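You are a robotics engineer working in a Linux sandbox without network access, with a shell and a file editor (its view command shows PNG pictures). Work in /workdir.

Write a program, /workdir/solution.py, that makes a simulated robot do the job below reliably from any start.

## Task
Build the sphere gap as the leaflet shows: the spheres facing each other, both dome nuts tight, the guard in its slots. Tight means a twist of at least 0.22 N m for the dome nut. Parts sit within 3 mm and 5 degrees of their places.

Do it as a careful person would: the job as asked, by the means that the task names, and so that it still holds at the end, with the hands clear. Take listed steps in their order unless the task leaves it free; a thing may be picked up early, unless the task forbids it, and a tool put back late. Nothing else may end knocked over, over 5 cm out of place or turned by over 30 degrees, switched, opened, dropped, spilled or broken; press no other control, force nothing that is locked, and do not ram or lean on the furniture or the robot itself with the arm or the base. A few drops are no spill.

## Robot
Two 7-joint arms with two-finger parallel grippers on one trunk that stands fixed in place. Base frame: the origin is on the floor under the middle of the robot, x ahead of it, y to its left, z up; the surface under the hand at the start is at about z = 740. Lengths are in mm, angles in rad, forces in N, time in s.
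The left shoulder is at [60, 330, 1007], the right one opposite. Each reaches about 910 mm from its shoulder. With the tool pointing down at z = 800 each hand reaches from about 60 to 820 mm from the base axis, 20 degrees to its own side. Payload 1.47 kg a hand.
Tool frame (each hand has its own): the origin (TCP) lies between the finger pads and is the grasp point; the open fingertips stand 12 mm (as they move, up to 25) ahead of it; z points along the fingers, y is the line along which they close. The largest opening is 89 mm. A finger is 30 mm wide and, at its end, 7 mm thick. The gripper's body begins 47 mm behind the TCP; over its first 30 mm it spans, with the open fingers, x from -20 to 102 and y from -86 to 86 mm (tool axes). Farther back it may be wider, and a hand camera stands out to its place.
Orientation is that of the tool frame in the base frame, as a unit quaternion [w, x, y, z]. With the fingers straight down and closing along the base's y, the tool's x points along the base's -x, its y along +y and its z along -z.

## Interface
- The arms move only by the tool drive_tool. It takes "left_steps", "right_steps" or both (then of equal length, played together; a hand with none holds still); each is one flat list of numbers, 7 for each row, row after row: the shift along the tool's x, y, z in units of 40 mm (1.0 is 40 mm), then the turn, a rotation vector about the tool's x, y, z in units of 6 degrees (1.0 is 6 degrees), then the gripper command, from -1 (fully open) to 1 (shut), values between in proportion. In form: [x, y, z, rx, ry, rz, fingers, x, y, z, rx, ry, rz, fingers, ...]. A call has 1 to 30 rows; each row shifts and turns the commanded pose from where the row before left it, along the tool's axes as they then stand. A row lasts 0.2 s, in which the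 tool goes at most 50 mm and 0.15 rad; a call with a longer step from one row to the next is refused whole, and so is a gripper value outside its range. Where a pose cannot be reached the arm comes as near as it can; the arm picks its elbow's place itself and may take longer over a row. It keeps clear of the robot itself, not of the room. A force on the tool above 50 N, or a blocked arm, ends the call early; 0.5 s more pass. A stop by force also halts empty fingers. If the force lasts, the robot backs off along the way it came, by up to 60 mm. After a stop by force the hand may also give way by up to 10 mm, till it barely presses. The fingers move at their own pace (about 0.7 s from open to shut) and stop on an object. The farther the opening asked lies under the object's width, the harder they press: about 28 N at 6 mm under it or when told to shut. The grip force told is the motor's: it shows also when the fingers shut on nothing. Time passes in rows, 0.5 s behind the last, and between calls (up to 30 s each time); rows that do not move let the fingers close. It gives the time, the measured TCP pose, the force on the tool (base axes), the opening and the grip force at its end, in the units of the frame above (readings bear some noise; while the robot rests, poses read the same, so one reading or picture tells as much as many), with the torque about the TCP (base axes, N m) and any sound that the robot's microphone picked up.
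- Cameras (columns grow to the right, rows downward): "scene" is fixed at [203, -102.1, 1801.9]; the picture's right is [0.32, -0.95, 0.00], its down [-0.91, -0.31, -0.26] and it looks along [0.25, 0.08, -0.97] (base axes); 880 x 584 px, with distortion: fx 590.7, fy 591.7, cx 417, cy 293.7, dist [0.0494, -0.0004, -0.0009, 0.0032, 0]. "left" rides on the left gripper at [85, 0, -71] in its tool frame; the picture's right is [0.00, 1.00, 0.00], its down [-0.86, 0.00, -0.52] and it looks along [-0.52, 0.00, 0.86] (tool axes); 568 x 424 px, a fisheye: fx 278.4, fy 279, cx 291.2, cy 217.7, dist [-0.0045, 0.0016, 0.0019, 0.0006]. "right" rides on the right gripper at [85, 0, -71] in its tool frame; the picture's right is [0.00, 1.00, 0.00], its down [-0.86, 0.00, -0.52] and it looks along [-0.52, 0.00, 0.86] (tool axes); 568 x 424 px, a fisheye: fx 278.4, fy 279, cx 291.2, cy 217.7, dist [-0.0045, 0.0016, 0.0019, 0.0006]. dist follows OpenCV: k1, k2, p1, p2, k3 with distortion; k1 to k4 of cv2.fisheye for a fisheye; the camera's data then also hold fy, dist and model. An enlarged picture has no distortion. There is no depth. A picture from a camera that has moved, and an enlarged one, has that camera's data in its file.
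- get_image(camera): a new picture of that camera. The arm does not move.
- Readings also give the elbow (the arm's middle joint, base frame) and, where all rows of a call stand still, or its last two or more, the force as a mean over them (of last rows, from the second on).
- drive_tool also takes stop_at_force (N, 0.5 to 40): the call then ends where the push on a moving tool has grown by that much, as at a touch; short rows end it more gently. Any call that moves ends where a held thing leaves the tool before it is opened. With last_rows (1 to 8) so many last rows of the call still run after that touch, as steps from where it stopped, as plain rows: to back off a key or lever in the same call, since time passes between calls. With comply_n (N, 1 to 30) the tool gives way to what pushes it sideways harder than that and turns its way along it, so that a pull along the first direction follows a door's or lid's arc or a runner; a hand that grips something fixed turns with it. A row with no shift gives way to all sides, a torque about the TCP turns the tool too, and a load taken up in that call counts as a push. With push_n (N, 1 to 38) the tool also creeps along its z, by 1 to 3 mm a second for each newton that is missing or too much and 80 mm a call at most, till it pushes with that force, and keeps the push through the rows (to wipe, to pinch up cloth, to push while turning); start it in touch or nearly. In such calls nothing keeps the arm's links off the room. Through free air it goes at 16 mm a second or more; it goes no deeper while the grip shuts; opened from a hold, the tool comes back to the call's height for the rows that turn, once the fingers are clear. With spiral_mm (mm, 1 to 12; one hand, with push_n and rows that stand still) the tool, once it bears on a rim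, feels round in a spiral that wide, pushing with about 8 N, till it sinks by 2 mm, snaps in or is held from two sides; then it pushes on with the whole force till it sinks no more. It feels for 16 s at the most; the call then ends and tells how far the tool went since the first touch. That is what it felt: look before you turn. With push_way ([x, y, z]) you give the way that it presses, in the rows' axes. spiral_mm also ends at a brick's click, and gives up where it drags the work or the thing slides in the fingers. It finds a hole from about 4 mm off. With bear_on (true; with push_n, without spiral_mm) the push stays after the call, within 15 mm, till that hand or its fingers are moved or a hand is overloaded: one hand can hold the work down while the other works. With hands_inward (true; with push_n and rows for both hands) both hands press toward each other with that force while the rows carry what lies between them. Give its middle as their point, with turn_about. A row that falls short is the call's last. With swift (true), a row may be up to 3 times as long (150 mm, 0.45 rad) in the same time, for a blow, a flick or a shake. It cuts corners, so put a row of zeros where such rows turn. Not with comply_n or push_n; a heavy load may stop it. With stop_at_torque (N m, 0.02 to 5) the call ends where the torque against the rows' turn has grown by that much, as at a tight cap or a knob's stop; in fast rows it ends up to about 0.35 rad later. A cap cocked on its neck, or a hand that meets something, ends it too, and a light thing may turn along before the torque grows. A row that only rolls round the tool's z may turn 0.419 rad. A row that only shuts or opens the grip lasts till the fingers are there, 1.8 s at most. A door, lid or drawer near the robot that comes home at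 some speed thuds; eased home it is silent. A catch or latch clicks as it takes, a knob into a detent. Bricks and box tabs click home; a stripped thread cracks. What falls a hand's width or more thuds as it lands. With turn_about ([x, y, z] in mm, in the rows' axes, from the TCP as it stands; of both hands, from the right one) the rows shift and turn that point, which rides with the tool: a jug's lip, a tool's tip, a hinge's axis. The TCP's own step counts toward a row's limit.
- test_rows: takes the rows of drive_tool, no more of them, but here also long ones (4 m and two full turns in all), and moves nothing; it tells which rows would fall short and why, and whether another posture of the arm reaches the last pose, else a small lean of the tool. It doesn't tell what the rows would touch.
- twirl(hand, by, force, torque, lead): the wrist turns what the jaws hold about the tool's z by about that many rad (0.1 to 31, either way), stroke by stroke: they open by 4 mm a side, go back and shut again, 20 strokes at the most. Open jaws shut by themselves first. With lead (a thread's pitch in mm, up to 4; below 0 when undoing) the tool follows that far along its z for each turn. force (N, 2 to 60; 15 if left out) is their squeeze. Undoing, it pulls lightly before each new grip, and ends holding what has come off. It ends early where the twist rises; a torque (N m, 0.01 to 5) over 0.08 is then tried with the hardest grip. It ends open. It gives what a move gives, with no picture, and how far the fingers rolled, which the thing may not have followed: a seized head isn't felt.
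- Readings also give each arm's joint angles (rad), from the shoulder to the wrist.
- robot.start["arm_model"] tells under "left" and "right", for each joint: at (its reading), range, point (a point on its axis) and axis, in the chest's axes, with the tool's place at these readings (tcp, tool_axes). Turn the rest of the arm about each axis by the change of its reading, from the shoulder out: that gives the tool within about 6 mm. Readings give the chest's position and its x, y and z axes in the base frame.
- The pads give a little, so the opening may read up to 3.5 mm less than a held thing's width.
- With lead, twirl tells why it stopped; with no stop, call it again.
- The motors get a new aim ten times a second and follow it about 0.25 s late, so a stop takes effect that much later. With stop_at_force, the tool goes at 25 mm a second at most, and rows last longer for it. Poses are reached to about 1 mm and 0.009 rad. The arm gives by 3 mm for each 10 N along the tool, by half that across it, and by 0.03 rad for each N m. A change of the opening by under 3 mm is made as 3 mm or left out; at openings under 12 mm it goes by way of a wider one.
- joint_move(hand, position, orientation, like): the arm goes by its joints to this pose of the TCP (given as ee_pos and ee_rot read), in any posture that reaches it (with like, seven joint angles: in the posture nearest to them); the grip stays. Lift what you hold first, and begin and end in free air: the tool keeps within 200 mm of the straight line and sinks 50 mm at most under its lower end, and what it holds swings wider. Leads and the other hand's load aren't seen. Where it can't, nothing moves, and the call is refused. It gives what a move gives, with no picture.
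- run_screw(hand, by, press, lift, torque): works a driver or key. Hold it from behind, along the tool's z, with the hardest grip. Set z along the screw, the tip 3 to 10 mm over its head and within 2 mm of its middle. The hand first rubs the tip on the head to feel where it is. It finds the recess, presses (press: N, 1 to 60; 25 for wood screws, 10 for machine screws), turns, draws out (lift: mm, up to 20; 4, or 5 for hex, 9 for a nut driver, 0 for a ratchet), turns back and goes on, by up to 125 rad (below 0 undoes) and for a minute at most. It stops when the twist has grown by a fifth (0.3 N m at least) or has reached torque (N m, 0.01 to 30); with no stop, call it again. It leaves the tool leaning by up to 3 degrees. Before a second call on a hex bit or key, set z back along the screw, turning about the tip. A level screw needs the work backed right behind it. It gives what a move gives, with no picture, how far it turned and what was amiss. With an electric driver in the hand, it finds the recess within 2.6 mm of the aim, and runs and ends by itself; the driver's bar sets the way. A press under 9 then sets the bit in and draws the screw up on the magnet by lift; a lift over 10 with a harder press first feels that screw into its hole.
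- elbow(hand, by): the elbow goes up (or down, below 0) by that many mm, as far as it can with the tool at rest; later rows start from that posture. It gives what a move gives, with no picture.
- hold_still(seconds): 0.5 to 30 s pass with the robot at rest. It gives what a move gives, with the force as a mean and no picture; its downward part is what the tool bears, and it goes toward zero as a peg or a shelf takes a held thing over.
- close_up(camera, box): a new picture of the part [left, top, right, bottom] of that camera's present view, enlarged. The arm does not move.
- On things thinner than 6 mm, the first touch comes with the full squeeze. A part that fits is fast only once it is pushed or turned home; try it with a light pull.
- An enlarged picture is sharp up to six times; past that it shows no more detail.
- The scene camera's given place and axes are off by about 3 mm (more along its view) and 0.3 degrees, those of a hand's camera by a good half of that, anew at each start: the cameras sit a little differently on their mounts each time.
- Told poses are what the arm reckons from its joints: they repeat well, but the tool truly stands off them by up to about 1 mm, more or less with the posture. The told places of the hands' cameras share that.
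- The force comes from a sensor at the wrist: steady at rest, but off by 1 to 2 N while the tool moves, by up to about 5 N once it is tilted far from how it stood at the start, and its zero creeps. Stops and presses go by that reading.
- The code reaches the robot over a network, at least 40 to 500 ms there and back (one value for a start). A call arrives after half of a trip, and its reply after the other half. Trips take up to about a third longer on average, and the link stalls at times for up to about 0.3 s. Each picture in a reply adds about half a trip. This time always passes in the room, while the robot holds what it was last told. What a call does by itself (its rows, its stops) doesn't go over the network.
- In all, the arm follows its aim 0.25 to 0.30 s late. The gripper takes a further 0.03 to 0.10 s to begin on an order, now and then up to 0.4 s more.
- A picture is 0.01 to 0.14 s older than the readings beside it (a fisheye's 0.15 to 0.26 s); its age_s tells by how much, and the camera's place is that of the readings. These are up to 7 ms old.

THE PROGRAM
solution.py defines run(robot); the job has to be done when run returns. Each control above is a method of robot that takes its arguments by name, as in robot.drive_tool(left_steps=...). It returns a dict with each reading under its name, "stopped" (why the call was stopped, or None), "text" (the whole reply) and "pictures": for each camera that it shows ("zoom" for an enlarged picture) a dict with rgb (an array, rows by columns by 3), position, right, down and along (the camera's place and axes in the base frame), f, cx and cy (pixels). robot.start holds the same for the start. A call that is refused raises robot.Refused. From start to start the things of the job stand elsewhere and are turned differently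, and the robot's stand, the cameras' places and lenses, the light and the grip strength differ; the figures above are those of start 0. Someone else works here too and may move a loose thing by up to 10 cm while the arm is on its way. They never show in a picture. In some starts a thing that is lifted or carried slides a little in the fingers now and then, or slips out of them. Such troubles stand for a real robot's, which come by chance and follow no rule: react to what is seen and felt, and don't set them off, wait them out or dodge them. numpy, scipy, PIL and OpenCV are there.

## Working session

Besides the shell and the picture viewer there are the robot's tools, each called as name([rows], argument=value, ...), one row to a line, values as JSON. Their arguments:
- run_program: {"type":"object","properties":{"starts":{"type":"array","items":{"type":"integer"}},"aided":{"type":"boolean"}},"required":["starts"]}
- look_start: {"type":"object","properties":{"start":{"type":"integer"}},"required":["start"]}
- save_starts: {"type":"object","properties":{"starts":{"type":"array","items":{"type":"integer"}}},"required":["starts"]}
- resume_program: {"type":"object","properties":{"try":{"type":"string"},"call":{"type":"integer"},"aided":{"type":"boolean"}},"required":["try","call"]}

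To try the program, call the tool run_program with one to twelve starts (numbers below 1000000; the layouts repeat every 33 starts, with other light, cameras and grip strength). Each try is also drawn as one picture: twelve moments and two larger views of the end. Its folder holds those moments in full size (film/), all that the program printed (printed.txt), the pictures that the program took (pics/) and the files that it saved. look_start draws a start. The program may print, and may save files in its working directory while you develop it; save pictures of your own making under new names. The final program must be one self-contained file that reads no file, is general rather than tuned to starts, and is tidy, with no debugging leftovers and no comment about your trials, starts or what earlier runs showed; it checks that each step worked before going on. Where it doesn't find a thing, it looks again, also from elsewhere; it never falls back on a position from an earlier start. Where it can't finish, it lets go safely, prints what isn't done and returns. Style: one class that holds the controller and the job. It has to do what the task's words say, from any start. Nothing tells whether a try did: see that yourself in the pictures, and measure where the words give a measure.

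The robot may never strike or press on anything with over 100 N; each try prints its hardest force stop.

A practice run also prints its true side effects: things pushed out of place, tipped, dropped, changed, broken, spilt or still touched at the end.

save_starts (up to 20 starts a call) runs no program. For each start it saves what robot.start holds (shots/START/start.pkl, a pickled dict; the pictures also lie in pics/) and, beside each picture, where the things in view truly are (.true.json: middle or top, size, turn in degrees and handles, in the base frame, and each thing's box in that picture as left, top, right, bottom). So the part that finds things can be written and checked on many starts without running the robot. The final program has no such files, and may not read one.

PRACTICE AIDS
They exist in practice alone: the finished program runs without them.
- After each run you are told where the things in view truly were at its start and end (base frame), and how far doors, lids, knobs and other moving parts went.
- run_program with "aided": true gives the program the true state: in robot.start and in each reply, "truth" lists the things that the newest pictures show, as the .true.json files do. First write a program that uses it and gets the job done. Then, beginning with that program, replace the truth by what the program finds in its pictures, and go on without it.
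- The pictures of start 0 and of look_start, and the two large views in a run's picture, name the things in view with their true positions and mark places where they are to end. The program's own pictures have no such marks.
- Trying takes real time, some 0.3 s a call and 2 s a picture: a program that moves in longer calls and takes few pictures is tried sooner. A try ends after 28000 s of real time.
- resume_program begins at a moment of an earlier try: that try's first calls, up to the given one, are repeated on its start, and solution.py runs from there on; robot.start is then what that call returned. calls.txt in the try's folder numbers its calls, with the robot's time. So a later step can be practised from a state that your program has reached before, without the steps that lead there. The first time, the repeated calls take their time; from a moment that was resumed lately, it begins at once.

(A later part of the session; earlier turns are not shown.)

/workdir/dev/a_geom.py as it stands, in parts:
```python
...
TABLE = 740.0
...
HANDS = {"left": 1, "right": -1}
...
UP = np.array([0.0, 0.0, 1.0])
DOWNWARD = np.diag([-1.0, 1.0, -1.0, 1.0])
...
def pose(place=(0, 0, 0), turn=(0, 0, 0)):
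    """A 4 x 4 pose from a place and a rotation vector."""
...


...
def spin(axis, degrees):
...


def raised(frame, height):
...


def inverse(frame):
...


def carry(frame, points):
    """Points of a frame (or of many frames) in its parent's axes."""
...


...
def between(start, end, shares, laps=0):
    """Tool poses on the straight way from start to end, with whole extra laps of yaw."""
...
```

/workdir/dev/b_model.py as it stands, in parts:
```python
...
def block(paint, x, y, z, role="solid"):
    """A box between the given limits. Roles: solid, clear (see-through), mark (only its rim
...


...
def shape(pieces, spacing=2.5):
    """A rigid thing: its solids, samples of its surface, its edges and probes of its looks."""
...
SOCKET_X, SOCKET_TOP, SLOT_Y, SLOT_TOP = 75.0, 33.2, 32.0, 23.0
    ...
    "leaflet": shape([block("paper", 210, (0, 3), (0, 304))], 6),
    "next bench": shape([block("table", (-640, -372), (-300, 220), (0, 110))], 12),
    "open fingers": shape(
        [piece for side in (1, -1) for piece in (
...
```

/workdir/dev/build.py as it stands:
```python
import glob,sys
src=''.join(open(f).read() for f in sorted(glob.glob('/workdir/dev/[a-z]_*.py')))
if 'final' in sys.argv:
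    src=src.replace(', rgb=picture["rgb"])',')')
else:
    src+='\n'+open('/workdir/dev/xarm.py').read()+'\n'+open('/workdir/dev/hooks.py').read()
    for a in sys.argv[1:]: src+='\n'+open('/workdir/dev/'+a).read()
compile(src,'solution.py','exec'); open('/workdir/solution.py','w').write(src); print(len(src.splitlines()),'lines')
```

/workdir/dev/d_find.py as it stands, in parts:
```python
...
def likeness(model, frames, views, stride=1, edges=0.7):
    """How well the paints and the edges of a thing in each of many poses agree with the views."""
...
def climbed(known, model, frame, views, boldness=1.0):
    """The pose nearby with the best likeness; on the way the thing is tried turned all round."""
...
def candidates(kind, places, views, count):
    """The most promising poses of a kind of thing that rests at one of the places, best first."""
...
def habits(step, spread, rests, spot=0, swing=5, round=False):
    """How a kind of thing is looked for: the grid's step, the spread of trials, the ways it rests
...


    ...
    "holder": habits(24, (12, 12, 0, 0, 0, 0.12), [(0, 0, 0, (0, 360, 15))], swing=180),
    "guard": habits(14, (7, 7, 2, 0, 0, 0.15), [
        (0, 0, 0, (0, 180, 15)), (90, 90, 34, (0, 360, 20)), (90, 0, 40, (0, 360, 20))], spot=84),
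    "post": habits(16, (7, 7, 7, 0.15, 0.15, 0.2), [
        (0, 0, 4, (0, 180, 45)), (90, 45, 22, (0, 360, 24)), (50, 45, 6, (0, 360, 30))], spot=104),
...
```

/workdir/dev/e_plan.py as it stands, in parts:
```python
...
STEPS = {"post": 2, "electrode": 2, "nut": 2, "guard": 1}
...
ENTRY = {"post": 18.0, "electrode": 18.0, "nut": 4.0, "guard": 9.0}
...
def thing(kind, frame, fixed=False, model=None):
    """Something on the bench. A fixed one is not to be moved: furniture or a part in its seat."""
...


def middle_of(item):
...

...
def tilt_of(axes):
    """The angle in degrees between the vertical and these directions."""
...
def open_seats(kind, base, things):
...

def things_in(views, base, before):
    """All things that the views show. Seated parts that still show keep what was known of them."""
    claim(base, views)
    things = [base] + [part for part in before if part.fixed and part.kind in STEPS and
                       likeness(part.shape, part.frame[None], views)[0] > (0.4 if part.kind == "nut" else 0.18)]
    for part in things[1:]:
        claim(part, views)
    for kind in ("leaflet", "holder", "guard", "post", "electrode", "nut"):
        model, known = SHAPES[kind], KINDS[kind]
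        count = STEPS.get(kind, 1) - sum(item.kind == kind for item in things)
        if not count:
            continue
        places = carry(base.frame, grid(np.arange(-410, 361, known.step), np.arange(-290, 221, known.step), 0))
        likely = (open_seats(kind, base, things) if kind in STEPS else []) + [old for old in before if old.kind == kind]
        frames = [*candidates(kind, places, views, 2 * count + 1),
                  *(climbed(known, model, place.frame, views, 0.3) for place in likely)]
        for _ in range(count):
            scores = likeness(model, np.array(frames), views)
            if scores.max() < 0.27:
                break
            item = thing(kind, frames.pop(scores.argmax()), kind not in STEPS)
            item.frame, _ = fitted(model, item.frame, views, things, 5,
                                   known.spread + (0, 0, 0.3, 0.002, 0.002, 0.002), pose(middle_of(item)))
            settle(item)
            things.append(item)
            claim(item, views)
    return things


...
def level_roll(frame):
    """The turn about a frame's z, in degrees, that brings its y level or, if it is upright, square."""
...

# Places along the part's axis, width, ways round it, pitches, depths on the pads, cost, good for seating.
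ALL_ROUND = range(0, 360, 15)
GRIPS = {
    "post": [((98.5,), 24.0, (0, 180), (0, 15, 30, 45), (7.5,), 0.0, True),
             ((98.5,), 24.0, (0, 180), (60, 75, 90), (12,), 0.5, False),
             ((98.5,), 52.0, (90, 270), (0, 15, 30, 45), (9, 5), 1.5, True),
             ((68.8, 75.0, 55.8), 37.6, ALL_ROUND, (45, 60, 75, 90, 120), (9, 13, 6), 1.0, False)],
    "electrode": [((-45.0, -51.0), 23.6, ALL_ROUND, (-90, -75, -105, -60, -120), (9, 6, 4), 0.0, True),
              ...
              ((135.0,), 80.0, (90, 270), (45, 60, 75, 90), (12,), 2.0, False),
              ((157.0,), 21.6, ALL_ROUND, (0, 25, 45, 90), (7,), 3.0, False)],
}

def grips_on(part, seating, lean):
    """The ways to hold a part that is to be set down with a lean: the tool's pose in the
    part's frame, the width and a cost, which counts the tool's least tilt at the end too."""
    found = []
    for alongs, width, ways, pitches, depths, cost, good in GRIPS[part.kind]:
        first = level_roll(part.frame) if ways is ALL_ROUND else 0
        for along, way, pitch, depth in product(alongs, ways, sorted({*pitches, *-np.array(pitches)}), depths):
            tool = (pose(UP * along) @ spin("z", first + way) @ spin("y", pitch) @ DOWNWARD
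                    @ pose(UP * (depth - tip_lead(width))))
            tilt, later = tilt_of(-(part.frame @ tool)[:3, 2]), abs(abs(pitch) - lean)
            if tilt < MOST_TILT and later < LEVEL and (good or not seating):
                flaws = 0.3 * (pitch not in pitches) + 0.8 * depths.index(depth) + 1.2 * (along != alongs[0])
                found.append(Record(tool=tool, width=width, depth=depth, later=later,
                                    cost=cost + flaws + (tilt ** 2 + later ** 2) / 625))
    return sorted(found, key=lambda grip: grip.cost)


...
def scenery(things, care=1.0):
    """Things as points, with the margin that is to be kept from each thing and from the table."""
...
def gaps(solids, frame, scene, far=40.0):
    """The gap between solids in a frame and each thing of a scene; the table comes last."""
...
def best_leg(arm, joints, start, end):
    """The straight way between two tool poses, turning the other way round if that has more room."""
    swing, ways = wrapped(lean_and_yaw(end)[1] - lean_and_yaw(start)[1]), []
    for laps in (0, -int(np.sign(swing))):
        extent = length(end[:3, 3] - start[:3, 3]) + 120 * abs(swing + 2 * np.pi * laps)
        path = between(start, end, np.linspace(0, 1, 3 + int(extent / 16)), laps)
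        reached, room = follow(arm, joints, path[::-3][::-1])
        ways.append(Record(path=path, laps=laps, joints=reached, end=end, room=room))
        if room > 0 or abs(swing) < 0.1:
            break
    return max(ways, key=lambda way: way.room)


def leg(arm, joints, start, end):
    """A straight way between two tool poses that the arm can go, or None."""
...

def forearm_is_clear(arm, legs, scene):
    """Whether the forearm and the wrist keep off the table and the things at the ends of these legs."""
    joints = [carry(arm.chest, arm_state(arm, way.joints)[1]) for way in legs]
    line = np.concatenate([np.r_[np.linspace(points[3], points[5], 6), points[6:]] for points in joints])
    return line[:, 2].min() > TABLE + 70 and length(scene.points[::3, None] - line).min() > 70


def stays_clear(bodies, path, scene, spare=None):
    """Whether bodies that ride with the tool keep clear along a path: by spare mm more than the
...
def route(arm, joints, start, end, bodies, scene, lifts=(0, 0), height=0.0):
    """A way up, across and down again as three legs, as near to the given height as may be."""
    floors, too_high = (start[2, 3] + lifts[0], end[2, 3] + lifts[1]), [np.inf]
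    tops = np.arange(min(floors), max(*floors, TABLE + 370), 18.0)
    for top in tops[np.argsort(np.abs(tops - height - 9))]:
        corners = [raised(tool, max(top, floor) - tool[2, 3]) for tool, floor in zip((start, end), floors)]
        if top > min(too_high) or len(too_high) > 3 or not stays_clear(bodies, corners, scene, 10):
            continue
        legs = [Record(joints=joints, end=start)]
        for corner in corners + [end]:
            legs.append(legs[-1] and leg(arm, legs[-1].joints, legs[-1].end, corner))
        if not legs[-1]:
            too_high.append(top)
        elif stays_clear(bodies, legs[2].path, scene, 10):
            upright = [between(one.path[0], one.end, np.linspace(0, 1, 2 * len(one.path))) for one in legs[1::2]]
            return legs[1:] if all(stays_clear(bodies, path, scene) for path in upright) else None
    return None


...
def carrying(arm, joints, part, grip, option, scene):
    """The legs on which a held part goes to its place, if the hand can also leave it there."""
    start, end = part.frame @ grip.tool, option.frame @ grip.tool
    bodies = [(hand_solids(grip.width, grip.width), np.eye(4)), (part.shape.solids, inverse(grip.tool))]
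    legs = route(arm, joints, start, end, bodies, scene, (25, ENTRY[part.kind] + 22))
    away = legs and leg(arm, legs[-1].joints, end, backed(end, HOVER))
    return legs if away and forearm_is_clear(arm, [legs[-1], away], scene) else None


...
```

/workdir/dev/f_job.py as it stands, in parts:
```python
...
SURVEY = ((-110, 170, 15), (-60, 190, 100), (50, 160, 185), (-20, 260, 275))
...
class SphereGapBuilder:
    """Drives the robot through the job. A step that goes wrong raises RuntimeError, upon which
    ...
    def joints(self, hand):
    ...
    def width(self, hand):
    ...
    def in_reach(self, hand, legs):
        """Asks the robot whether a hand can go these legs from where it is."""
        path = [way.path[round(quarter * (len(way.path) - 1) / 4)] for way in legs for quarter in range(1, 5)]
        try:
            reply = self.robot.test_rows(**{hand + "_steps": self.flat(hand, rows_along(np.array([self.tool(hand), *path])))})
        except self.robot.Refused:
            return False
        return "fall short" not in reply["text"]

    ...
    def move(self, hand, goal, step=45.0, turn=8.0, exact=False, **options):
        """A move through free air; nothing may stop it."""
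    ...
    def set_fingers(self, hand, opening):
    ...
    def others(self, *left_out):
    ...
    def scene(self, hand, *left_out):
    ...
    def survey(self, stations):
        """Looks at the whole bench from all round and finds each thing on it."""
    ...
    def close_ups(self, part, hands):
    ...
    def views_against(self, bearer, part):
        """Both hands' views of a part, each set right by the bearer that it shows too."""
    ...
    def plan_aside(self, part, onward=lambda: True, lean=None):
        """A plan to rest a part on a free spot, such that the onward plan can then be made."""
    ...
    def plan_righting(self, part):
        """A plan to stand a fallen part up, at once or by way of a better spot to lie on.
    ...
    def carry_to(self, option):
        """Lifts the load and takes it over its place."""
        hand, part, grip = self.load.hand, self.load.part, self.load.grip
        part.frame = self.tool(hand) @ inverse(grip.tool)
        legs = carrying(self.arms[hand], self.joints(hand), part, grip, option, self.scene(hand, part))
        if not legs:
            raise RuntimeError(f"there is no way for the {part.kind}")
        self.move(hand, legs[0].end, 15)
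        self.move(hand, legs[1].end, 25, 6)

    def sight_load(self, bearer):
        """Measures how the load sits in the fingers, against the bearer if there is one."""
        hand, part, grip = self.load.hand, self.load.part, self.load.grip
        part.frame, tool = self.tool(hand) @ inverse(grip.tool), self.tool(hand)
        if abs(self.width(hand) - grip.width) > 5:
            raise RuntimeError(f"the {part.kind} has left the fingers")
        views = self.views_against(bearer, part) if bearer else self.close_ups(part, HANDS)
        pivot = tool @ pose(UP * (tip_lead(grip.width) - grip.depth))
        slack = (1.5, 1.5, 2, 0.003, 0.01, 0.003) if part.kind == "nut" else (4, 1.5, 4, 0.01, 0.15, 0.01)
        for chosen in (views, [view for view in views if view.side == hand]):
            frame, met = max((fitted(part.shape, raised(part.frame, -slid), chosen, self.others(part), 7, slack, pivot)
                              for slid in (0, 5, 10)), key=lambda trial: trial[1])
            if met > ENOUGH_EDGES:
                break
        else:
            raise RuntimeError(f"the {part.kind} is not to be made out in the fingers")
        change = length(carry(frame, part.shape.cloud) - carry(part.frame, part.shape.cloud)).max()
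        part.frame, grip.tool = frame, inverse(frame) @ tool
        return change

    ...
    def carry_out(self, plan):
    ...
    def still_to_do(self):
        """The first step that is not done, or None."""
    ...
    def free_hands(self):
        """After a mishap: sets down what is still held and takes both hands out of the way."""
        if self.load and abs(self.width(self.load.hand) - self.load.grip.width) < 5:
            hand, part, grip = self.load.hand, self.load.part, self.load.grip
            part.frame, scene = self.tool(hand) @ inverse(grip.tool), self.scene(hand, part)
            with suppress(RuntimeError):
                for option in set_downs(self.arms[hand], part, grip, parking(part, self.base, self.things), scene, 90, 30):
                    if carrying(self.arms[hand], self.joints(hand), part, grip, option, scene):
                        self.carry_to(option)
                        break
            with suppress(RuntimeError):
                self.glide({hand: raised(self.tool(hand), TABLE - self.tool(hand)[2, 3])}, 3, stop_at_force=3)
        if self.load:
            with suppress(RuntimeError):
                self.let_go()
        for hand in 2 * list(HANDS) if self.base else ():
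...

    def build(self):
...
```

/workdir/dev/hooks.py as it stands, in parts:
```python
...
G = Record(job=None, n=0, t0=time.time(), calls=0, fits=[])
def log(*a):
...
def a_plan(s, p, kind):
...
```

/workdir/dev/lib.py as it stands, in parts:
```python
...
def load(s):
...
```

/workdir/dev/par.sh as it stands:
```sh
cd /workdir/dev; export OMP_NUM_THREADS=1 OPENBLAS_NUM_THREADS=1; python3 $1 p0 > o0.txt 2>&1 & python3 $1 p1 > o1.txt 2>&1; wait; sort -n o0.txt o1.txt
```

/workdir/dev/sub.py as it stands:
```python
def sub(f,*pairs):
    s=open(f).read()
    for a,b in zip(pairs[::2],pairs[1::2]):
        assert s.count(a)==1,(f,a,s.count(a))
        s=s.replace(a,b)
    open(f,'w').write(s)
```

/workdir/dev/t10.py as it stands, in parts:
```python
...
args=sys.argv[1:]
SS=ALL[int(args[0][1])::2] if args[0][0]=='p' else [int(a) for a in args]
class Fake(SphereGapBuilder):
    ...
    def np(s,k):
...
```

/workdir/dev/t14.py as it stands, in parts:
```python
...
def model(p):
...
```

View /workdir/pics/b.png

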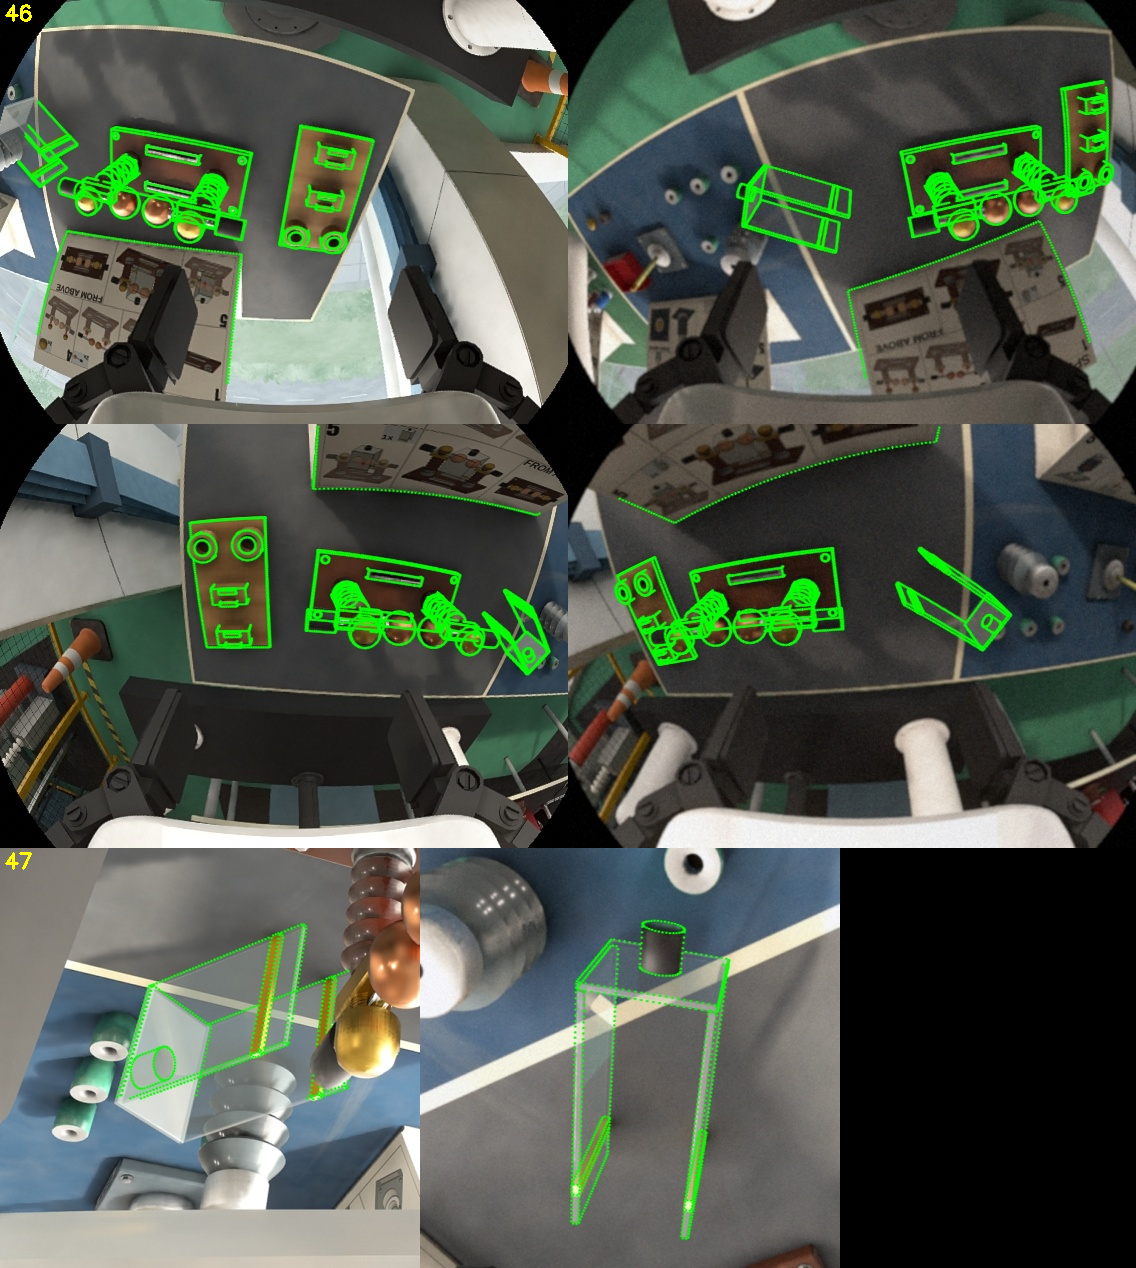

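View /workdir/pics/a.png

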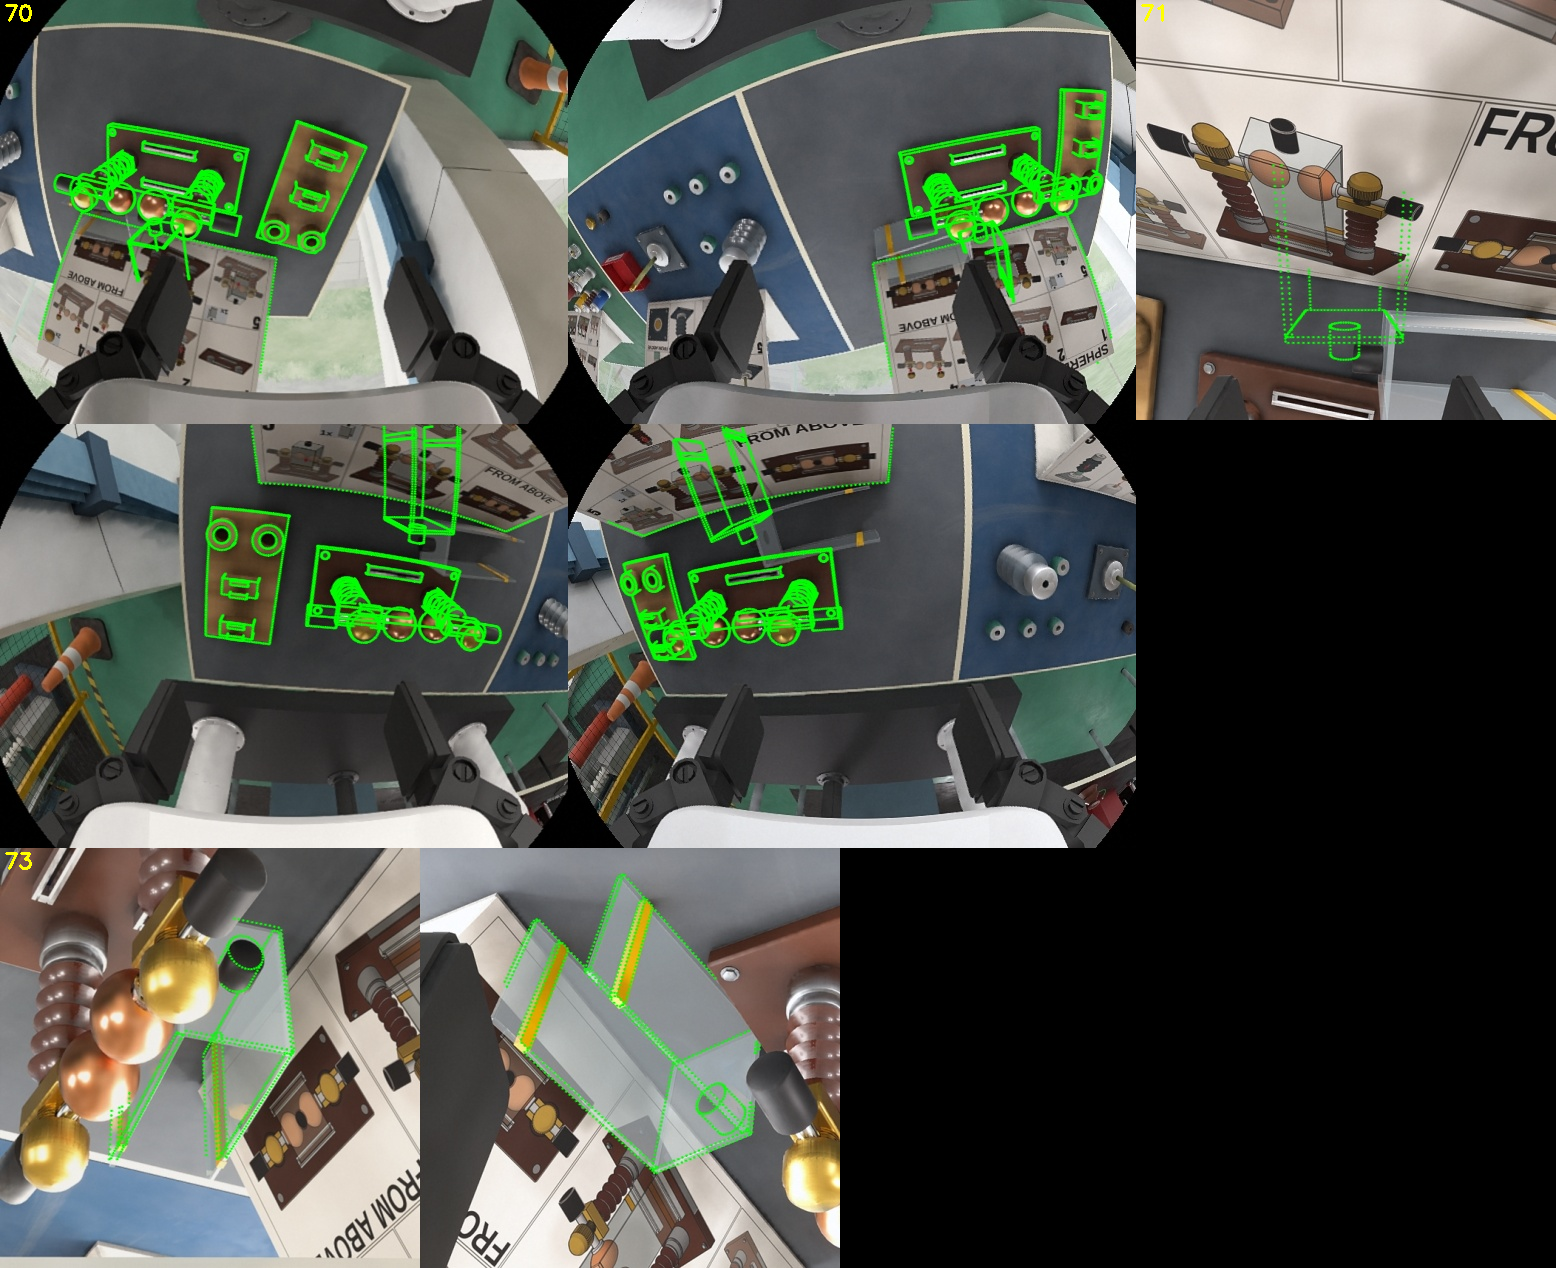

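```bash
cd /workdir/dev; cp -r /workdir/dev /workdir/dev_bak_035 2>/dev/null; python3 - <<'E'
from sub import sub
sub('b_model.py','''    "next bench": shape([block("table", (-640, -372), (-300, 220), (0, 110))], 12),
''','''    "next bench": shape([block("table", (-640, -372), (-300, 22), (0, 110)),
                         block("table", (-640, -372), (22, 220), (0, 26))], 12),
''')
sub('d_find.py','''    "guard": habits(14, (7, 7, 2, 0, 0, 0.15), [
        (0, 0, 0, (0, 180, 15)), (90, 90, 34, (0, 360, 20)), (90, 0, 40, (0, 360, 20))], spot=84),
''','''    "guard": habits(14, (7, 7, 3, 0.03, 0.03, 0.15), [
        (0, 0, 0, (0, 180, 15)), (0, 0, 18, (75, 106, 15)),
        (90, 90, 34, (0, 360, 20)), (90, 0, 40, (0, 360, 20))], spot=84),
''')
sub('e_plan.py','''# Places along the part's axis, width, ways round it, pitches, depths on the pads, cost, good for seating.
''','''# Places along the part's axis, width, ways round it, pitches, depths on the pads, cost, whether it is
# good for seating and, for a grip off the axis, how far off.
''','''              ((157.0,), 21.6, ALL_ROUND, (0, 25, 45, 90), (7,), 3.0, False)],
''','''              ((157.0,), 21.6, ALL_ROUND, (0, 25, 45, 90), (7,), 3.0, False),
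              ((89.0, 112.0, 62.0), 4.0, (0, 180), (45, 60, 75, 90, 110), (-14,), 3.0, False, SLOT_Y, -SLOT_Y)],
''','''    for alongs, width, ways, pitches, depths, cost, good in GRIPS[part.kind]:
        first = level_roll(part.frame) if ways is ALL_ROUND else 0
        for along, way, pitch, depth in product(alongs, ways, sorted({*pitches, *-np.array(pitches)}), depths):
            tool = (pose(UP * along) @ spin("z", first + way) @ spin("y", pitch) @ DOWNWARD
''','''    for alongs, width, ways, pitches, depths, cost, good, *asides in GRIPS[part.kind]:
        first, both_ways = level_roll(part.frame) * (ways is ALL_ROUND), sorted({*pitches, *-np.array(pitches)})
        for along, aside, way, pitch, depth in product(alongs, asides or [0], ways, both_ways, depths):
            tool = (pose((0, aside, along)) @ spin("z", first + way) @ spin("y", pitch) @ DOWNWARD
''','''        ways.append(Record(path=path, laps=laps, joints=reached, end=end, room=room))
''','''        ways.append(Record(path=path, laps=laps, joints=reached, end=end, room=room, low=False))
''','''def forearm_is_clear(''','''def legs_through(arm, joints, stops):
    """The legs from each tool pose to the next, or None if the arm can't go them all."""
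    legs = []
    for start, end in zip(stops, stops[1:]):
        legs.append(leg(arm, legs[-1].joints if legs else joints, start, end))
        if not legs[-1]:
            return None
    return legs


def forearm_is_clear(''','''        legs = [Record(joints=joints, end=start)]
        for corner in corners + [end]:
            legs.append(legs[-1] and leg(arm, legs[-1].joints, legs[-1].end, corner))
        if not legs[-1]:
            too_high.append(top)
        elif stays_clear(bodies, legs[2].path, scene, 10):
            upright = [between(one.path[0], one.end, np.linspace(0, 1, 2 * len(one.path))) for one in legs[1::2]]
            return legs[1:] if all(stays_clear(bodies, path, scene) for path in upright) else None
    return None
''','''        legs = legs_through(arm, joints, [start, *corners, end])
        if not legs:
            too_high.append(top)
        elif stays_clear(bodies, legs[1].path, scene, 10):
            upright = [between(one.path[0], one.end, np.linspace(0, 1, 2 * len(one.path))) for one in legs[::2]]
            return legs if all(stays_clear(bodies, path, scene) for path in upright) else None
    return None


def low_route(arm, joints, start, end, bodies, scene, axis):
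    """A way for the top-heavy guard close over the table: to an end of the base, then astride the
    post along the electrodes' axis."""
    first, last = (raised(tool, end[2, 3] + 22 - tool[2, 3]) for tool in (start, end))
    along = (start - end)[:3, 3] @ axis
    out = np.copysign(205, along)
    bend, door = pose(axis * (out - along)) @ first, pose(axis * out) @ last
    for stops in ([], [door], [bend, door]):
        legs = legs_through(arm, joints, [start, first, *stops, last, end])
        if legs and stays_clear(bodies, legs[0].path, scene) and all(
                stays_clear(bodies, way.path, scene, 4) for way in legs[1:-1]):
            return [Record(**{**vars(way), "low": True}) for way in legs]
    return None
''','''    legs = route(arm, joints, start, end, bodies, scene, (25, ENTRY[part.kind] + 22))
''','''    legs = None
    if part.kind == "guard" and option.place.bearer:
        legs = low_route(arm, joints, start, end, bodies, scene, option.frame[:3, 0])
    legs = legs or route(arm, joints, start, end, bodies, scene, (25, ENTRY[part.kind] + 22))
''','''        for _ in range(count):
            scores = likeness(model, np.array(frames), views)
''','''        frames = [frame for frame in frames if not in_leaflet(carry(frame, model.middle[None])[0], things)]
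        for _ in range(min(count, len(frames))):
            scores = likeness(model, np.array(frames), views)
''','''        likely = (open_seats''','''        places = places[~in_leaflet(places + 30 * UP, things)]
        likely = (open_seats''','''def things_in(views, base, before):''','''def in_leaflet(points, things):
    """Whether points lie in or behind the leaflet, whose pictures show parts too."""
    behind = np.zeros(np.shape(points)[:-1], bool)
    for item in things:
        if item.kind == "leaflet":
            across, before, _ = (item.frame[:3, :3].T @ (points - item.frame[:3, 3]).T)
            behind |= (np.abs(across) < item.shape.half[0]) & (before * np.sign(item.frame[2, 1]) < 8)
    return behind


def things_in(views, base, before):''')
sub('f_job.py','''        path = [way.path[round(quarter * (len(way.path) - 1) / 4)] for way in legs for quarter in range(1, 5)]
''','''        count = min(4, 30 // len(legs))
        path = [way.path[round((step + 1) * (len(way.path) - 1) / count)] for way in legs for step in range(count)]
''','''        """Lifts the load and takes it over its place."""
''','''        """Lifts the load and takes it over its place; a low way is gone slowly, in short moves."""
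''','''        self.move(hand, legs[1].end, 25, 6)
''','''        for way in legs[1:-1]:
            if not way.low:
                self.move(hand, way.end, 25, 6)
                continue
            for stop in way.path[:0:-2][::-1]:
                self.move(hand, stop, 5, 4, stop_at_force=8)
                self.feel_load()

    def feel_load(self):
        """Notes where the load is now, and makes sure that the fingers still hold it."""
        hand, part, grip = self.load.hand, self.load.part, self.load.grip
        part.frame = self.tool(hand) @ inverse(grip.tool)
        if abs(self.width(hand) - grip.width) > 5:
            raise RuntimeError(f"the {part.kind} has left the fingers")
''','''        part.frame = self.tool(hand) @ inverse(grip.tool)
        legs = carrying(self.arms[hand], self.joints(hand), part, grip, option, self.scene(hand, part))
''','''        self.feel_load()
        legs = carrying(self.arms[hand], self.joints(hand), part, grip, option, self.scene(hand, part))
''','''        part.frame, tool = self.tool(hand) @ inverse(grip.tool), self.tool(hand)
        if abs(self.width(hand) - grip.width) > 5:
            raise RuntimeError(f"the {part.kind} has left the fingers")
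        views = self.views_against(bearer, part) if bearer else self.close_ups(part, HANDS)
''','''        self.feel_load()
        tool, views = self.tool(hand), self.views_against(bearer, part) if bearer else self.close_ups(part, HANDS)
''','''            part.frame, scene = self.tool(hand) @ inverse(grip.tool), self.scene(hand, part)
            with suppress(RuntimeError):
''','''            scene = self.scene(hand, part)
            with suppress(RuntimeError):
                self.sight_load(None)
            with suppress(RuntimeError):
''')
E
cat t25.py; sed -n 1,60p a_geom.py | grep -n "def carry" -A6; python3 - <<'E'
import os; os.chdir('/workdir/dev')
exec(open('lib.py').read())
f=pickle.load(open('cache/found112.pkl','rb'))
print([F for k,F in f if k=='leaflet'][0])
E
```

```text
from lib import *
args=sys.argv[1:]
SS=ALL[int(args[0][1])::2] if args[0][0]=='p' else [int(a) for a in args]
for s in SS:
    V,W,T,cal=prep(s); t0=time.time(); out=f'{s} '
    for v in W: v.screens=[]
    B=dict(pickle.load(open(f'cache/found{s}.pkl','rb')))['base']; B=B@spin('z',180*(B[1,0]<0))
    th=things_in(W,thing('base',B,True),[])
    for t in th[1:]:
        d,a=miss(t.kind,t.frame,T); out+=t.kind[0]+('[!%.0f/%.0f]'%(d,a) if d>4 or a>8 else '%.0f'%d)+' '
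    print(out,len(th),'%.0fs'%(time.time()-t0),flush=True)
51:def carry(frame, points):
52-    """Points of a frame (or of many frames) in its parent's axes."""
53-    return points @ np.swapaxes(frame[..., :3, :3], -1, -2) + frame[..., None, :3, 3]
54-
55-
56-def length(vectors):
57-    return np.linalg.norm(vectors, axis=-1)
[[  0.07   0.87   0.5  631.98]
 [ -1.     0.06   0.04 -33.26]
 [  0.    -0.5    0.87 740.95]
 [  0.     0.     0.     1.  ]]
```

```bash
cd /workdir/dev; python3 - <<'E'
from sub import sub
sub('e_plan.py','''    behind = np.zeros(np.shape(points)[:-1], bool)
    for item in things:
        if item.kind == "leaflet":
            across, before, _ = (item.frame[:3, :3].T @ (points - item.frame[:3, 3]).T)
            behind |= (np.abs(across) < item.shape.half[0]) & (before * np.sign(item.frame[2, 1]) < 8)
    return behind
''','''    for item in things:
        if item.kind == "leaflet":
            across, behind, _ = carry(inverse(item.frame), points).T
            return (np.abs(across) < item.shape.half[0]) & (behind > -8)
    return np.zeros(len(points), bool)
''','''        places = places[~in_leaflet(places + 30 * UP, things)]
''','','''        frames = [*candidates(kind, places, views, 2 * count + 1),
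                  *(climbed(known, model, place.frame, views, 0.3) for place in likely)]
        frames = [frame for frame in frames if not in_leaflet(carry(frame, model.middle[None])[0], things)]
''','''        frames = np.array([*candidates(kind, places[~in_leaflet(places, things)], views, 2 * count + 1),
                           *(climbed(known, model, place.frame, views, 0.3) for place in likely)])
        frames = list(frames[~in_leaflet(carry(frames, model.middle[None])[:, 0], things)])
''')
E
cat > t34.py <<'E'
# guard stage for all layouts, and the two toppled cases
exec(open('t10.py').read().split('for s in SS:')[0])
def built(s):
    g=Fake(pickle.load(open(f'cache/found{s}.pkl','rb')))
    for k,c in list(STEPS.items())[:3]:
        for i in range(c):
            p=[t for t in g.things if t.kind==k and not t.fixed][0]; p.frame=open_seats(k,g.base,g.things)[0].frame; p.fixed=p.tight=True
    return g,[t for t in g.things if t.kind=='guard'][0]
def go(g,out):
    t0=time.time()
    for i in range(5):
        if g.still_to_do()!='guard': break
        q=g.np('guard')
        if q is None: out+='NO PLAN'; break
        t1=tilt_of(-(q.part.frame@q.grip.tool)[:3,2]); t2=tilt_of(-(q.option.frame@q.grip.tool)[:3,2])
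        legs=carrying(g.arms[q.hand],q.legs[-1].joints,q.part,q.grip,q.option,q.scene)
        out+=('' if q.seating else '*')+f'{q.part.kind[0]}{q.hand[0].upper()}{q.cost:.0f}'+(f'({t1:.0f}/{t2:.0f})' if max(t1,t2)>13 else '')+f'w{q.grip.width:.0f}'+('!' if g.care<1 else '')+(f' low{len(legs)}' if legs[0].low else ' up%.0f'%(legs[1].end[2,3]-(q.option.frame@q.grip.tool)[2,3]))+' '
        q.part.frame=q.option.frame; q.part.fixed=q.seating
    print(out,'%.0fs'%(time.time()-t0),flush=True)
def lying(g,p,rel,yaw,roll=90):
    F=spin('z',yaw)@spin('y',90)@spin('z',roll*0); F=spin('z',yaw)@spin('y',90)@spin('z',roll); F=pose(-carry(F,p.shape.middle[None])[0])@F
    p.frame=pose((*(g.base.frame[:2,3]+rel),TABLE-carry(F,p.shape.skin)[:,2].min()))@F
if __name__=='__main__':
    for s in SS:
        g,p=built(s); go(g,f'{s} rel{(middle_of(p)-g.base.frame[:3,3])[:2].round()} ')
        if s==118: g,p=built(s); lying(g,p,(-29,-300),-124,0); go(g,f'{s} toppled z{middle_of(p)[2]:.0f} ')
        if s==119: g,p=built(s); lying(g,p,(96,-102),97,0); go(g,f'{s} toppled z{middle_of(p)[2]:.0f} ')
E
time timeout 570 sh par.sh t34.py
```

```text
23 rel[ -17. -248.] gR1w68 low4  0s
99 rel[ -13. -214.] gR1w68 low4  0s
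100 rel[   1. -250.] gR1w68 low4  0s
101 rel[  28. -226.] gR1w68 low4  0s
102 rel[  13. -200.] gR1w68 low4  0s
103 rel[  60. -220.] gR1w68 low4  0s
104 rel[  18. -286.] gR1w68 low4  0s
105 rel[ -77. -217.] gR1w68 low4  0s
106 rel[  32. -300.] gR1w68 low4  0s
107 rel[-108. -107.] gR0w68 low5  0s
108 rel[-125. -144.] gR0w68 low4  0s
109 rel[ -81. -284.] gR1w68 low4  0s
110 rel[  57. -231.] gR1w68 low4  0s
111 rel[ -31. -249.] gR1w68 low4  0s
112 rel[-132.  -65.] gR0w68 low5  1s
113 rel[ -65. -229.] gR1w68 low4  0s
114 rel[ -11. -286.] gR1w68 low4  0s
115 rel[ -55. -216.] gR1w68 low4  0s
116 rel[ -39. -170.] gR2w68 up173  1s
117 rel[  -3. -227.] gR1w68 low4  0s
118 rel[  24. -217.] gR1w68 low4  0s
118 toppled z780 *gR4w4 up78 *gR12(30/60)w4 up45 gR1w68 low4  5s
119 rel[  41. -238.] gR1w68 low4  0s
119 toppled z780 *gR14(30/60)w4 up116 gR1w68 low4  2s
120 rel[  13. -262.] gR1w68 low4  0s
121 rel[  62. -260.] gR1w68 low4  0s
123 rel[  48. -282.] gR1w68 low4  0s
124 rel[ -61. -221.] gR1w68 low4  0s
125 rel[  71. -306.] gR1w68 low4  0s
126 rel[ -36. -227.] gR1w68 low4  0s
127 rel[ -62. -213.] gR1w68 low4  0s
128 rel[ -24. -241.] gR1w68 low4  0s
129 rel[  61. -264.] gR1w68 low4  0s
130 rel[  45. -217.] gR1w68 low4  0s
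131 rel[ -51. -271.] gR1w68 low4  0s
real	0m13.008s
user	0m22.862s
sys	0m0.091s
```

```bash
cd /workdir/dev; cat > t35.py <<'E'
exec(open('t34.py').read().split("if __name__")[0])
R=np.random.default_rng(int(args[0][1]))
for n in range(30):
    s=ALL[R.integers(33)]; g,p=built(s); sc=scenery(g.others(p)+[thing('next bench',g.base.frame,True)]); home=p.frame[:2,3].copy()
    while True:
        a=R.uniform(0,7); p.frame=pose((*(home+R.uniform(40,100)*np.array([np.cos(a),np.sin(a)])),TABLE))@spin('z',R.uniform(0,360))
        rel=p.frame[:3,3]-g.base.frame[:3,3]
        if gaps(p.shape.solids,p.frame,sc)[:-1].min()>5 and -170<rel[0]<200 and abs(rel[1])<310: break
    go(g,f'{s} rel{rel[:2].round()} ')
E
timeout 280 sh par.sh t35.py | awk '{printf "%s | ", $0} NR%3==0{print ""}'; (timeout 280 python3 t18.py guard 0 25 > o0.txt &); timeout 280 python3 t18.py guard 25 25; sleep 5; cat o0.txt
```

```text
23 rel[  46. -306.] gR1w68 low4  0s | 23 rel[ -60. -251.] gR1w68 low4  0s | 23 rel[ -62. -203.] gR1w68 low4  0s | 
99 rel[ -27. -290.] gR1w68 low4  0s | 99 rel[ -62. -170.] gR1w68 low5  1s | 100 rel[ -34. -296.] gR1w68 low4  0s | 
101 rel[ -29. -276.] gR1w68 low4  0s | 101 rel[ -52. -260.] gR1w68 low4  0s | 102 rel[   4. -266.] gR1w68 low4  0s | 
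103 rel[  60. -172.] gR0w68 low4  0s | 103 rel[ 102. -210.] gR1w68 low4  0s | 105 rel[-106. -308.] gR1w68 low4  0s | 
105 rel[-151. -203.] gR1w68 low4  1s | 106 rel[ -49. -280.] gR1w68 low4  0s | 107 rel[-140. -134.] gR0w68 low4  0s | 
109 rel[   0. -243.] gR1w68 low4  0s | 109 rel[   0. -272.] gR1w68 low4  0s | 109 rel[ -61. -186.] gR0w68 low4  0s | 
109 rel[-140. -240.] gR1w68 low4  0s | 110 rel[  -7. -260.] gR1w68 low3  0s | 110 rel[  91. -171.] gR1w68 low4  0s | 
111 rel[ -23. -192.] gR1w68 low4  0s | 111 rel[ -23. -194.] gR0w68 low4  0s | 111 rel[-121. -273.] gR1w68 low4  0s | 
112 rel[-158.   -1.] gR1w68 low5  1s | 112 rel[-167.   -8.] gR0w68 low5  1s | 114 rel[  35. -268.] gR1w68 low4  0s | 
114 rel[ -72. -309.] gR1w68 low4  0s | 115 rel[  34. -203.] gR1w68 low4  0s | 115 rel[ -92. -163.] gR0w68 low4  0s | 
116 rel[  33. -193.] gR0w68 low4  0s | 117 rel[  82. -201.] gR1w68 low4  0s | 117 rel[ -45. -287.] gR1w68 low4  0s | 
117 rel[ -54. -242.] gR1w68 low4  0s | 117 rel[ -66. -227.] gR1w68 low4  0s | 118 rel[ 102. -256.] gR1w68 low4  0s | 
119 rel[  24. -298.] gR1w68 low4  0s | 119 rel[  31. -195.] gR0w68 low4  0s | 120 rel[ -28. -255.] gR1w68 low4  0s | 
121 rel[  70. -171.] gR1w68 low4  0s | 121 rel[ 111. -193.] gR1w68 low4  0s | 123 rel[  91. -193.] gR1w68 low4  0s | 
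124 rel[ -15. -210.] gR1w68 low4  0s | 124 rel[ -54. -272.] gR1w68 low4  0s | 124 rel[-110. -205.] gR1w68 low4  0s | 
124 rel[-112. -296.] gR1w68 low4  0s | 125 rel[ 127. -282.] gR1w68 low4  0s | 126 rel[   1. -263.] gR1w68 low4  0s | 
126 rel[  20. -224.] gR1w68 low4  0s | 126 rel[ -44. -282.] gR1w68 low4  0s | 127 rel[  -0. -209.] gR1w68 low4  0s | 
127 rel[ -75. -173.] gR1w68 low4  0s | 127 rel[-150. -214.] gR1w68 low4  0s | 128 rel[  35. -222.] gR1w68 low4  0s | 
129 rel[   8. -275.] gR1w68 low3  0s | 129 rel[  44. -302.] gR1w68 low4  0s | 129 rel[ -18. -248.] gR1w68 low4  0s | 
130 rel[   6. -304.] gR1w68 low4  0s | 130 rel[  84. -275.] gR1w68 low4  0s | 131 rel[ -15. -251.] gR1w68 low4  0s | 
25 L115 guard90/90 rel[  18. -254.] *gR17(0/90)w80 gR1w68  1s
26 L127 guard90/90 rel[ -67. -234.] *gR4w80 *gR13(15/75)w80 gR1w68  2s
27 L99 guard90/0 rel[-102. -247.] gR8(60/30)w68  0s
28 L120 guard90/0 rel[ -23. -242.] *gR12(30/60)w4 gR1w68  1s
29 L129 guard90/90 rel[  49. -259.] *gR17(0/90)w80 gR1w68  2s
30 L102 guard90/90 rel[  -2. -221.] NO PLAN 4s
31 L117 guard90/0 rel[  51. -208.] *gR11(30/60)w68 gR1w68  1s
32 L127 guard90/90 rel[ -16. -259.] *gR10(45/45)w80 gR1w68  1s
33 L128 guard90/90 rel[ -30. -198.] *gR10(45/45)w80! gR1w68  1s
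34 L101 guard90/90 rel[ -15. -183.] *gR11(30/60)w80 gR1w68  1s
35 L102 guard90/90 rel[ -86. -204.] *gL19(0/90)w80 gR1w68  1s
36 L111 guard90/90 rel[  -6. -248.] *gR11(30/60)w80 gR1w68  1s
37 L104 guard90/0 rel[  65. -220.] *gR4w4 *gR11(30/60)w68 gR1w68  4s
38 L107 guard90/90 rel[-182. -129.] *gL12(45/45)w80 gR1w68  1s
39 L131 guard90/0 rel[ -23. -259.] *gR13(30/60)w4 gR1w68  1s
40 L117 guard90/0 rel[  50. -300.] *gR12(30/60)w4 gR1w68  1s
41 L120 guard90/0 rel[   3. -293.] *gR3w68 *gR13(30/60)w4 gR1w68  4s
42 L101 guard90/0 rel[  37. -248.] *gR10(30/60)w68 gR1w68  1s
43 L115 guard90/0 rel[ -53. -202.] *gR14(15/75)w4 gR1w68  2s
44 L121 guard90/90 rel[  10. -242.] *gR10(45/45)w80 gR1w68  1s
45 L129 guard90/0 rel[  98. -215.] *gR12(30/60)w4 gR1w68  1s
46 L115 guard90/0 rel[ -56. -248.] *gR12(30/60)w4 gR1w68  1s
47 L102 guard90/0 rel[-122. -299.] *gR3w68 gL11(60/30)w68  5s
48 L103 guard90/90 rel[ -13. -222.] NO PLAN 7s
49 L100 guard90/90 rel[-105. -242.] *gR10(45/45)w80 gR1w68  1s
0 L127 guard90/0 rel[ -54. -251.] *gR12(30/60)w4 gR1w68  1s
1 L114 guard90/0 rel[-102. -223.] *gR13(15/75)w68 gR1w68  2s
2 L126 guard90/90 rel[ -43. -188.] *gR10(45/45)w80 gR1w68  1s
3 L125 guard90/90 rel[  44. -273.] *gR17(0/90)w80 gR1w68  1s
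4 L23 guard90/0 rel[ -61. -237.] gR8(60/30)w68  0s
5 L121 guard90/0 rel[ -59. -266.] *gR12(30/60)w4 gR1w68  1s
6 L113 guard90/0 rel[ -75. -158.] gR8(60/30)w68  0s
7 L130 guard90/0 rel[ -17. -249.] *gR13(15/75)w68 gR1w68  1s
8 L23 guard90/90 rel[ -84. -185.] *gR10(45/45)w80 gR1w68  1s
9 L112 guard90/0 rel[-192. -207.] *gR11(30/60)w68 gR1w68  2s
10 L124 guard90/0 rel[ -42. -239.] *gR12(30/60)w68 gR1w68  1s
11 L103 guard90/90 rel[  25. -241.] *gR17(0/90)w80 gR1w68  2s
12 L119 guard90/90 rel[ -93. -227.] *gR3w80 *gL13(30/60)w80 gR1w68  5s
13 L128 guard90/0 rel[ 104. -239.] *gR11(30/60)w68 gR1w68  1s
14 L103 guard90/0 rel[-144. -245.] *gR10(30/60)w68 gR1w68  1s
15 L129 guard90/0 rel[  -5. -236.] *gR12(30/60)w4 gR1w68  1s
16 L116 guard90/0 rel[  -1. -196.] *gR11(30/60)w68 gR1w68  1s
17 L123 guard90/0 rel[  33. -286.] *gR16(15/75)w4 gR1w68  1s
18 L128 guard90/90 rel[-101. -100.] *gR11(45/45)w80 gR1w68  1s
19 L118 guard90/90 rel[  65. -257.] *gR4w80 *gR13(15/75)w80 gR1w68  1s
20 L128 guard90/90 rel[  -1. -212.] NO PLAN 1s
21 L108 guard90/0 rel[-181. -220.] *gR9(45/45)w68 gR1w68  1s
22 L124 guard90/90 rel[-110. -188.] *gL19(0/90)w80! gR1w68  2s
23 L100 guard90/0 rel[-161. -220.] *gR10(30/60)w68 gR1w68  1s
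24 L111 guard90/90 rel[ -44. -273.] *gR4w80 *gR13(15/75)w80 gR1w68  3s
```

```bash
cd /workdir/dev; cat > x13.py <<'E'
G.drops = [200, 135, 110, 75, 30]
G.pane = 1
_feel = SphereGapBuilder.feel_load
def feel(s):
    p, h = s.load.part, s.load.hand
    if p.kind == 'guard' and G.drops and tilt_of(p.frame[:3, 2]) < 5 and s.still_to_do() == 'guard':
        rel = (s.tool(h) @ inverse(s.load.grip.tool))[:3, 3] - s.base.frame[:3, 3]
        if abs(rel[0]) < 8 and abs(rel[1]) < G.drops[0] and rel[2] > 30 and G.moved:
            G.drops.pop(0); log('DROP at', rel); G.moved = 0
            s.set_fingers(h, 80); s.set_fingers(h, 0); log(' width', s.width(h))
    G.moved = 1
    return _feel(s)
G.moved = 0
SphereGapBuilder.feel_load = feel
def run(robot):
    s = SphereGapBuilder(robot); s.survey(SURVEY)
    kept = list(GRIPS['guard'])
    try:
        guard = lambda: [t for t in s.things if t.kind == 'guard'][0]
        for k in range(4):
            try:
                g = guard()
                if k == 0:
                    GRIPS['guard'] = kept[1:2]
                    for s.care in (1.0, 0.4):
                        p = s.plan_aside(g, lean=90)
                        if p: break
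                elif tilt_of(g.frame[:3, 2]) > 20:
                    GRIPS['guard'] = kept[-1:]
                    for s.care in (1.0, 0.4):
                        p = s.plan_righting(g)
                        if p: break
                else: break
                if p is None: log('NO PLAN'); break
                a_plan(s, p, 'guard'); s.carry_out(p)
            except RuntimeError as e:
                log('trouble', e); s.free_hands(); s.survey(SURVEY)
    finally:
        GRIPS['guard'] = kept
    s.build()
    log('END')
E
python3 build.py x13.py; python3 - <<'E'
exec(open('/workdir/dev/t10.py').read().split('for s in SS:')[0].replace("args=sys.argv[1:]","args=['112']"))
kept=list(GRIPS['guard'])
for s in (23,112,117,120,126,109,102,130):
    g=Fake(pickle.load(open(f'cache/found{s}.pkl','rb'))); p=[t for t in g.things if t.kind=='guard'][0]
    GRIPS['guard']=kept[1:2]; q=g.plan_aside(p,lean=90)
    if q:
        p.frame=q.option.frame; GRIPS['guard']=kept[-1:]; r=g.plan_righting(p); print(s,q.cost,middle_of(p)-g.base.frame[:3,3],r and (r.cost,tilt_of(r.option.frame[:3,2])),flush=True)
    else: print(s,None)
E
```

```text
1895 lines
23 9.456182842177242 [  -0.12 -240.     46.27] (np.float64(12.23727023682539), np.float64(1.2074182697257333e-06))
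112 None
117 13.573233259418618 [  21.   -239.91   51.42] (np.float64(15.18167423906798), np.float64(0.0))
120 None
126 None
109 10.508098568408471 [-140.15 -179.88   50.05] (np.float64(12.826447417418946), np.float64(0.0))
102 9.743079447781403 [  20.76 -219.93   48.72] (np.float64(12.947974773783315), np.float64(0.0))
130 16.830417041870145 [  20.24 -239.98   49.88] None
```

```bash
cd /workdir/dev; python3 - <<'E'
from sub import sub
sub('x13.py','''                    for s.care in (1.0, 0.4):
                        p = s.plan_aside(g, lean=90)
                        if p: break
''','''                    global level_roll
                    plain, level_roll = level_roll, lambda f: 0.0
                    for s.care in (1.0, 0.4):
                        p = s.plan_aside(g, lean=90)
                        if p: break
                    level_roll = plain
''')
E
python3 build.py x13.py; python3 - <<'E'
exec(open('/workdir/dev/t10.py').read().split('for s in SS:')[0].replace("args=sys.argv[1:]","args=['112']"))
kept=list(GRIPS['guard']); plain=level_roll
for s in (23,117,126,109,102,130):
    g=Fake(pickle.load(open(f'cache/found{s}.pkl','rb'))); p=[t for t in g.things if t.kind=='guard'][0]
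    GRIPS['guard']=kept[1:2]; level_roll=lambda f:0.; q=g.plan_aside(p,lean=90); level_roll=plain
    if q:
        p.frame=q.option.frame; GRIPS['guard']=kept[-1:]; r=g.plan_righting(p); print(s,q.cost,middle_of(p)-g.base.frame[:3,3],r and (r.cost,tilt_of(r.option.frame[:3,2])),flush=True)
    else: print(s,None)
E
```

```text
1898 lines
23 9.456182842177242 [  -0.12 -240.     46.27] (np.float64(12.23727023682539), np.float64(1.2074182697257333e-06))
117 13.573233259418618 [  21.   -239.91   51.42] (np.float64(15.18167423906798), np.float64(0.0))
126 None
109 10.508098568408471 [-140.15 -179.88   50.05] (np.float64(12.826447417418946), np.float64(0.0))
102 9.743079447781403 [  20.76 -219.93   48.72] (np.float64(12.947974773783315), np.float64(0.0))
130 16.830417041870145 [  20.24 -239.98   49.88] None
```

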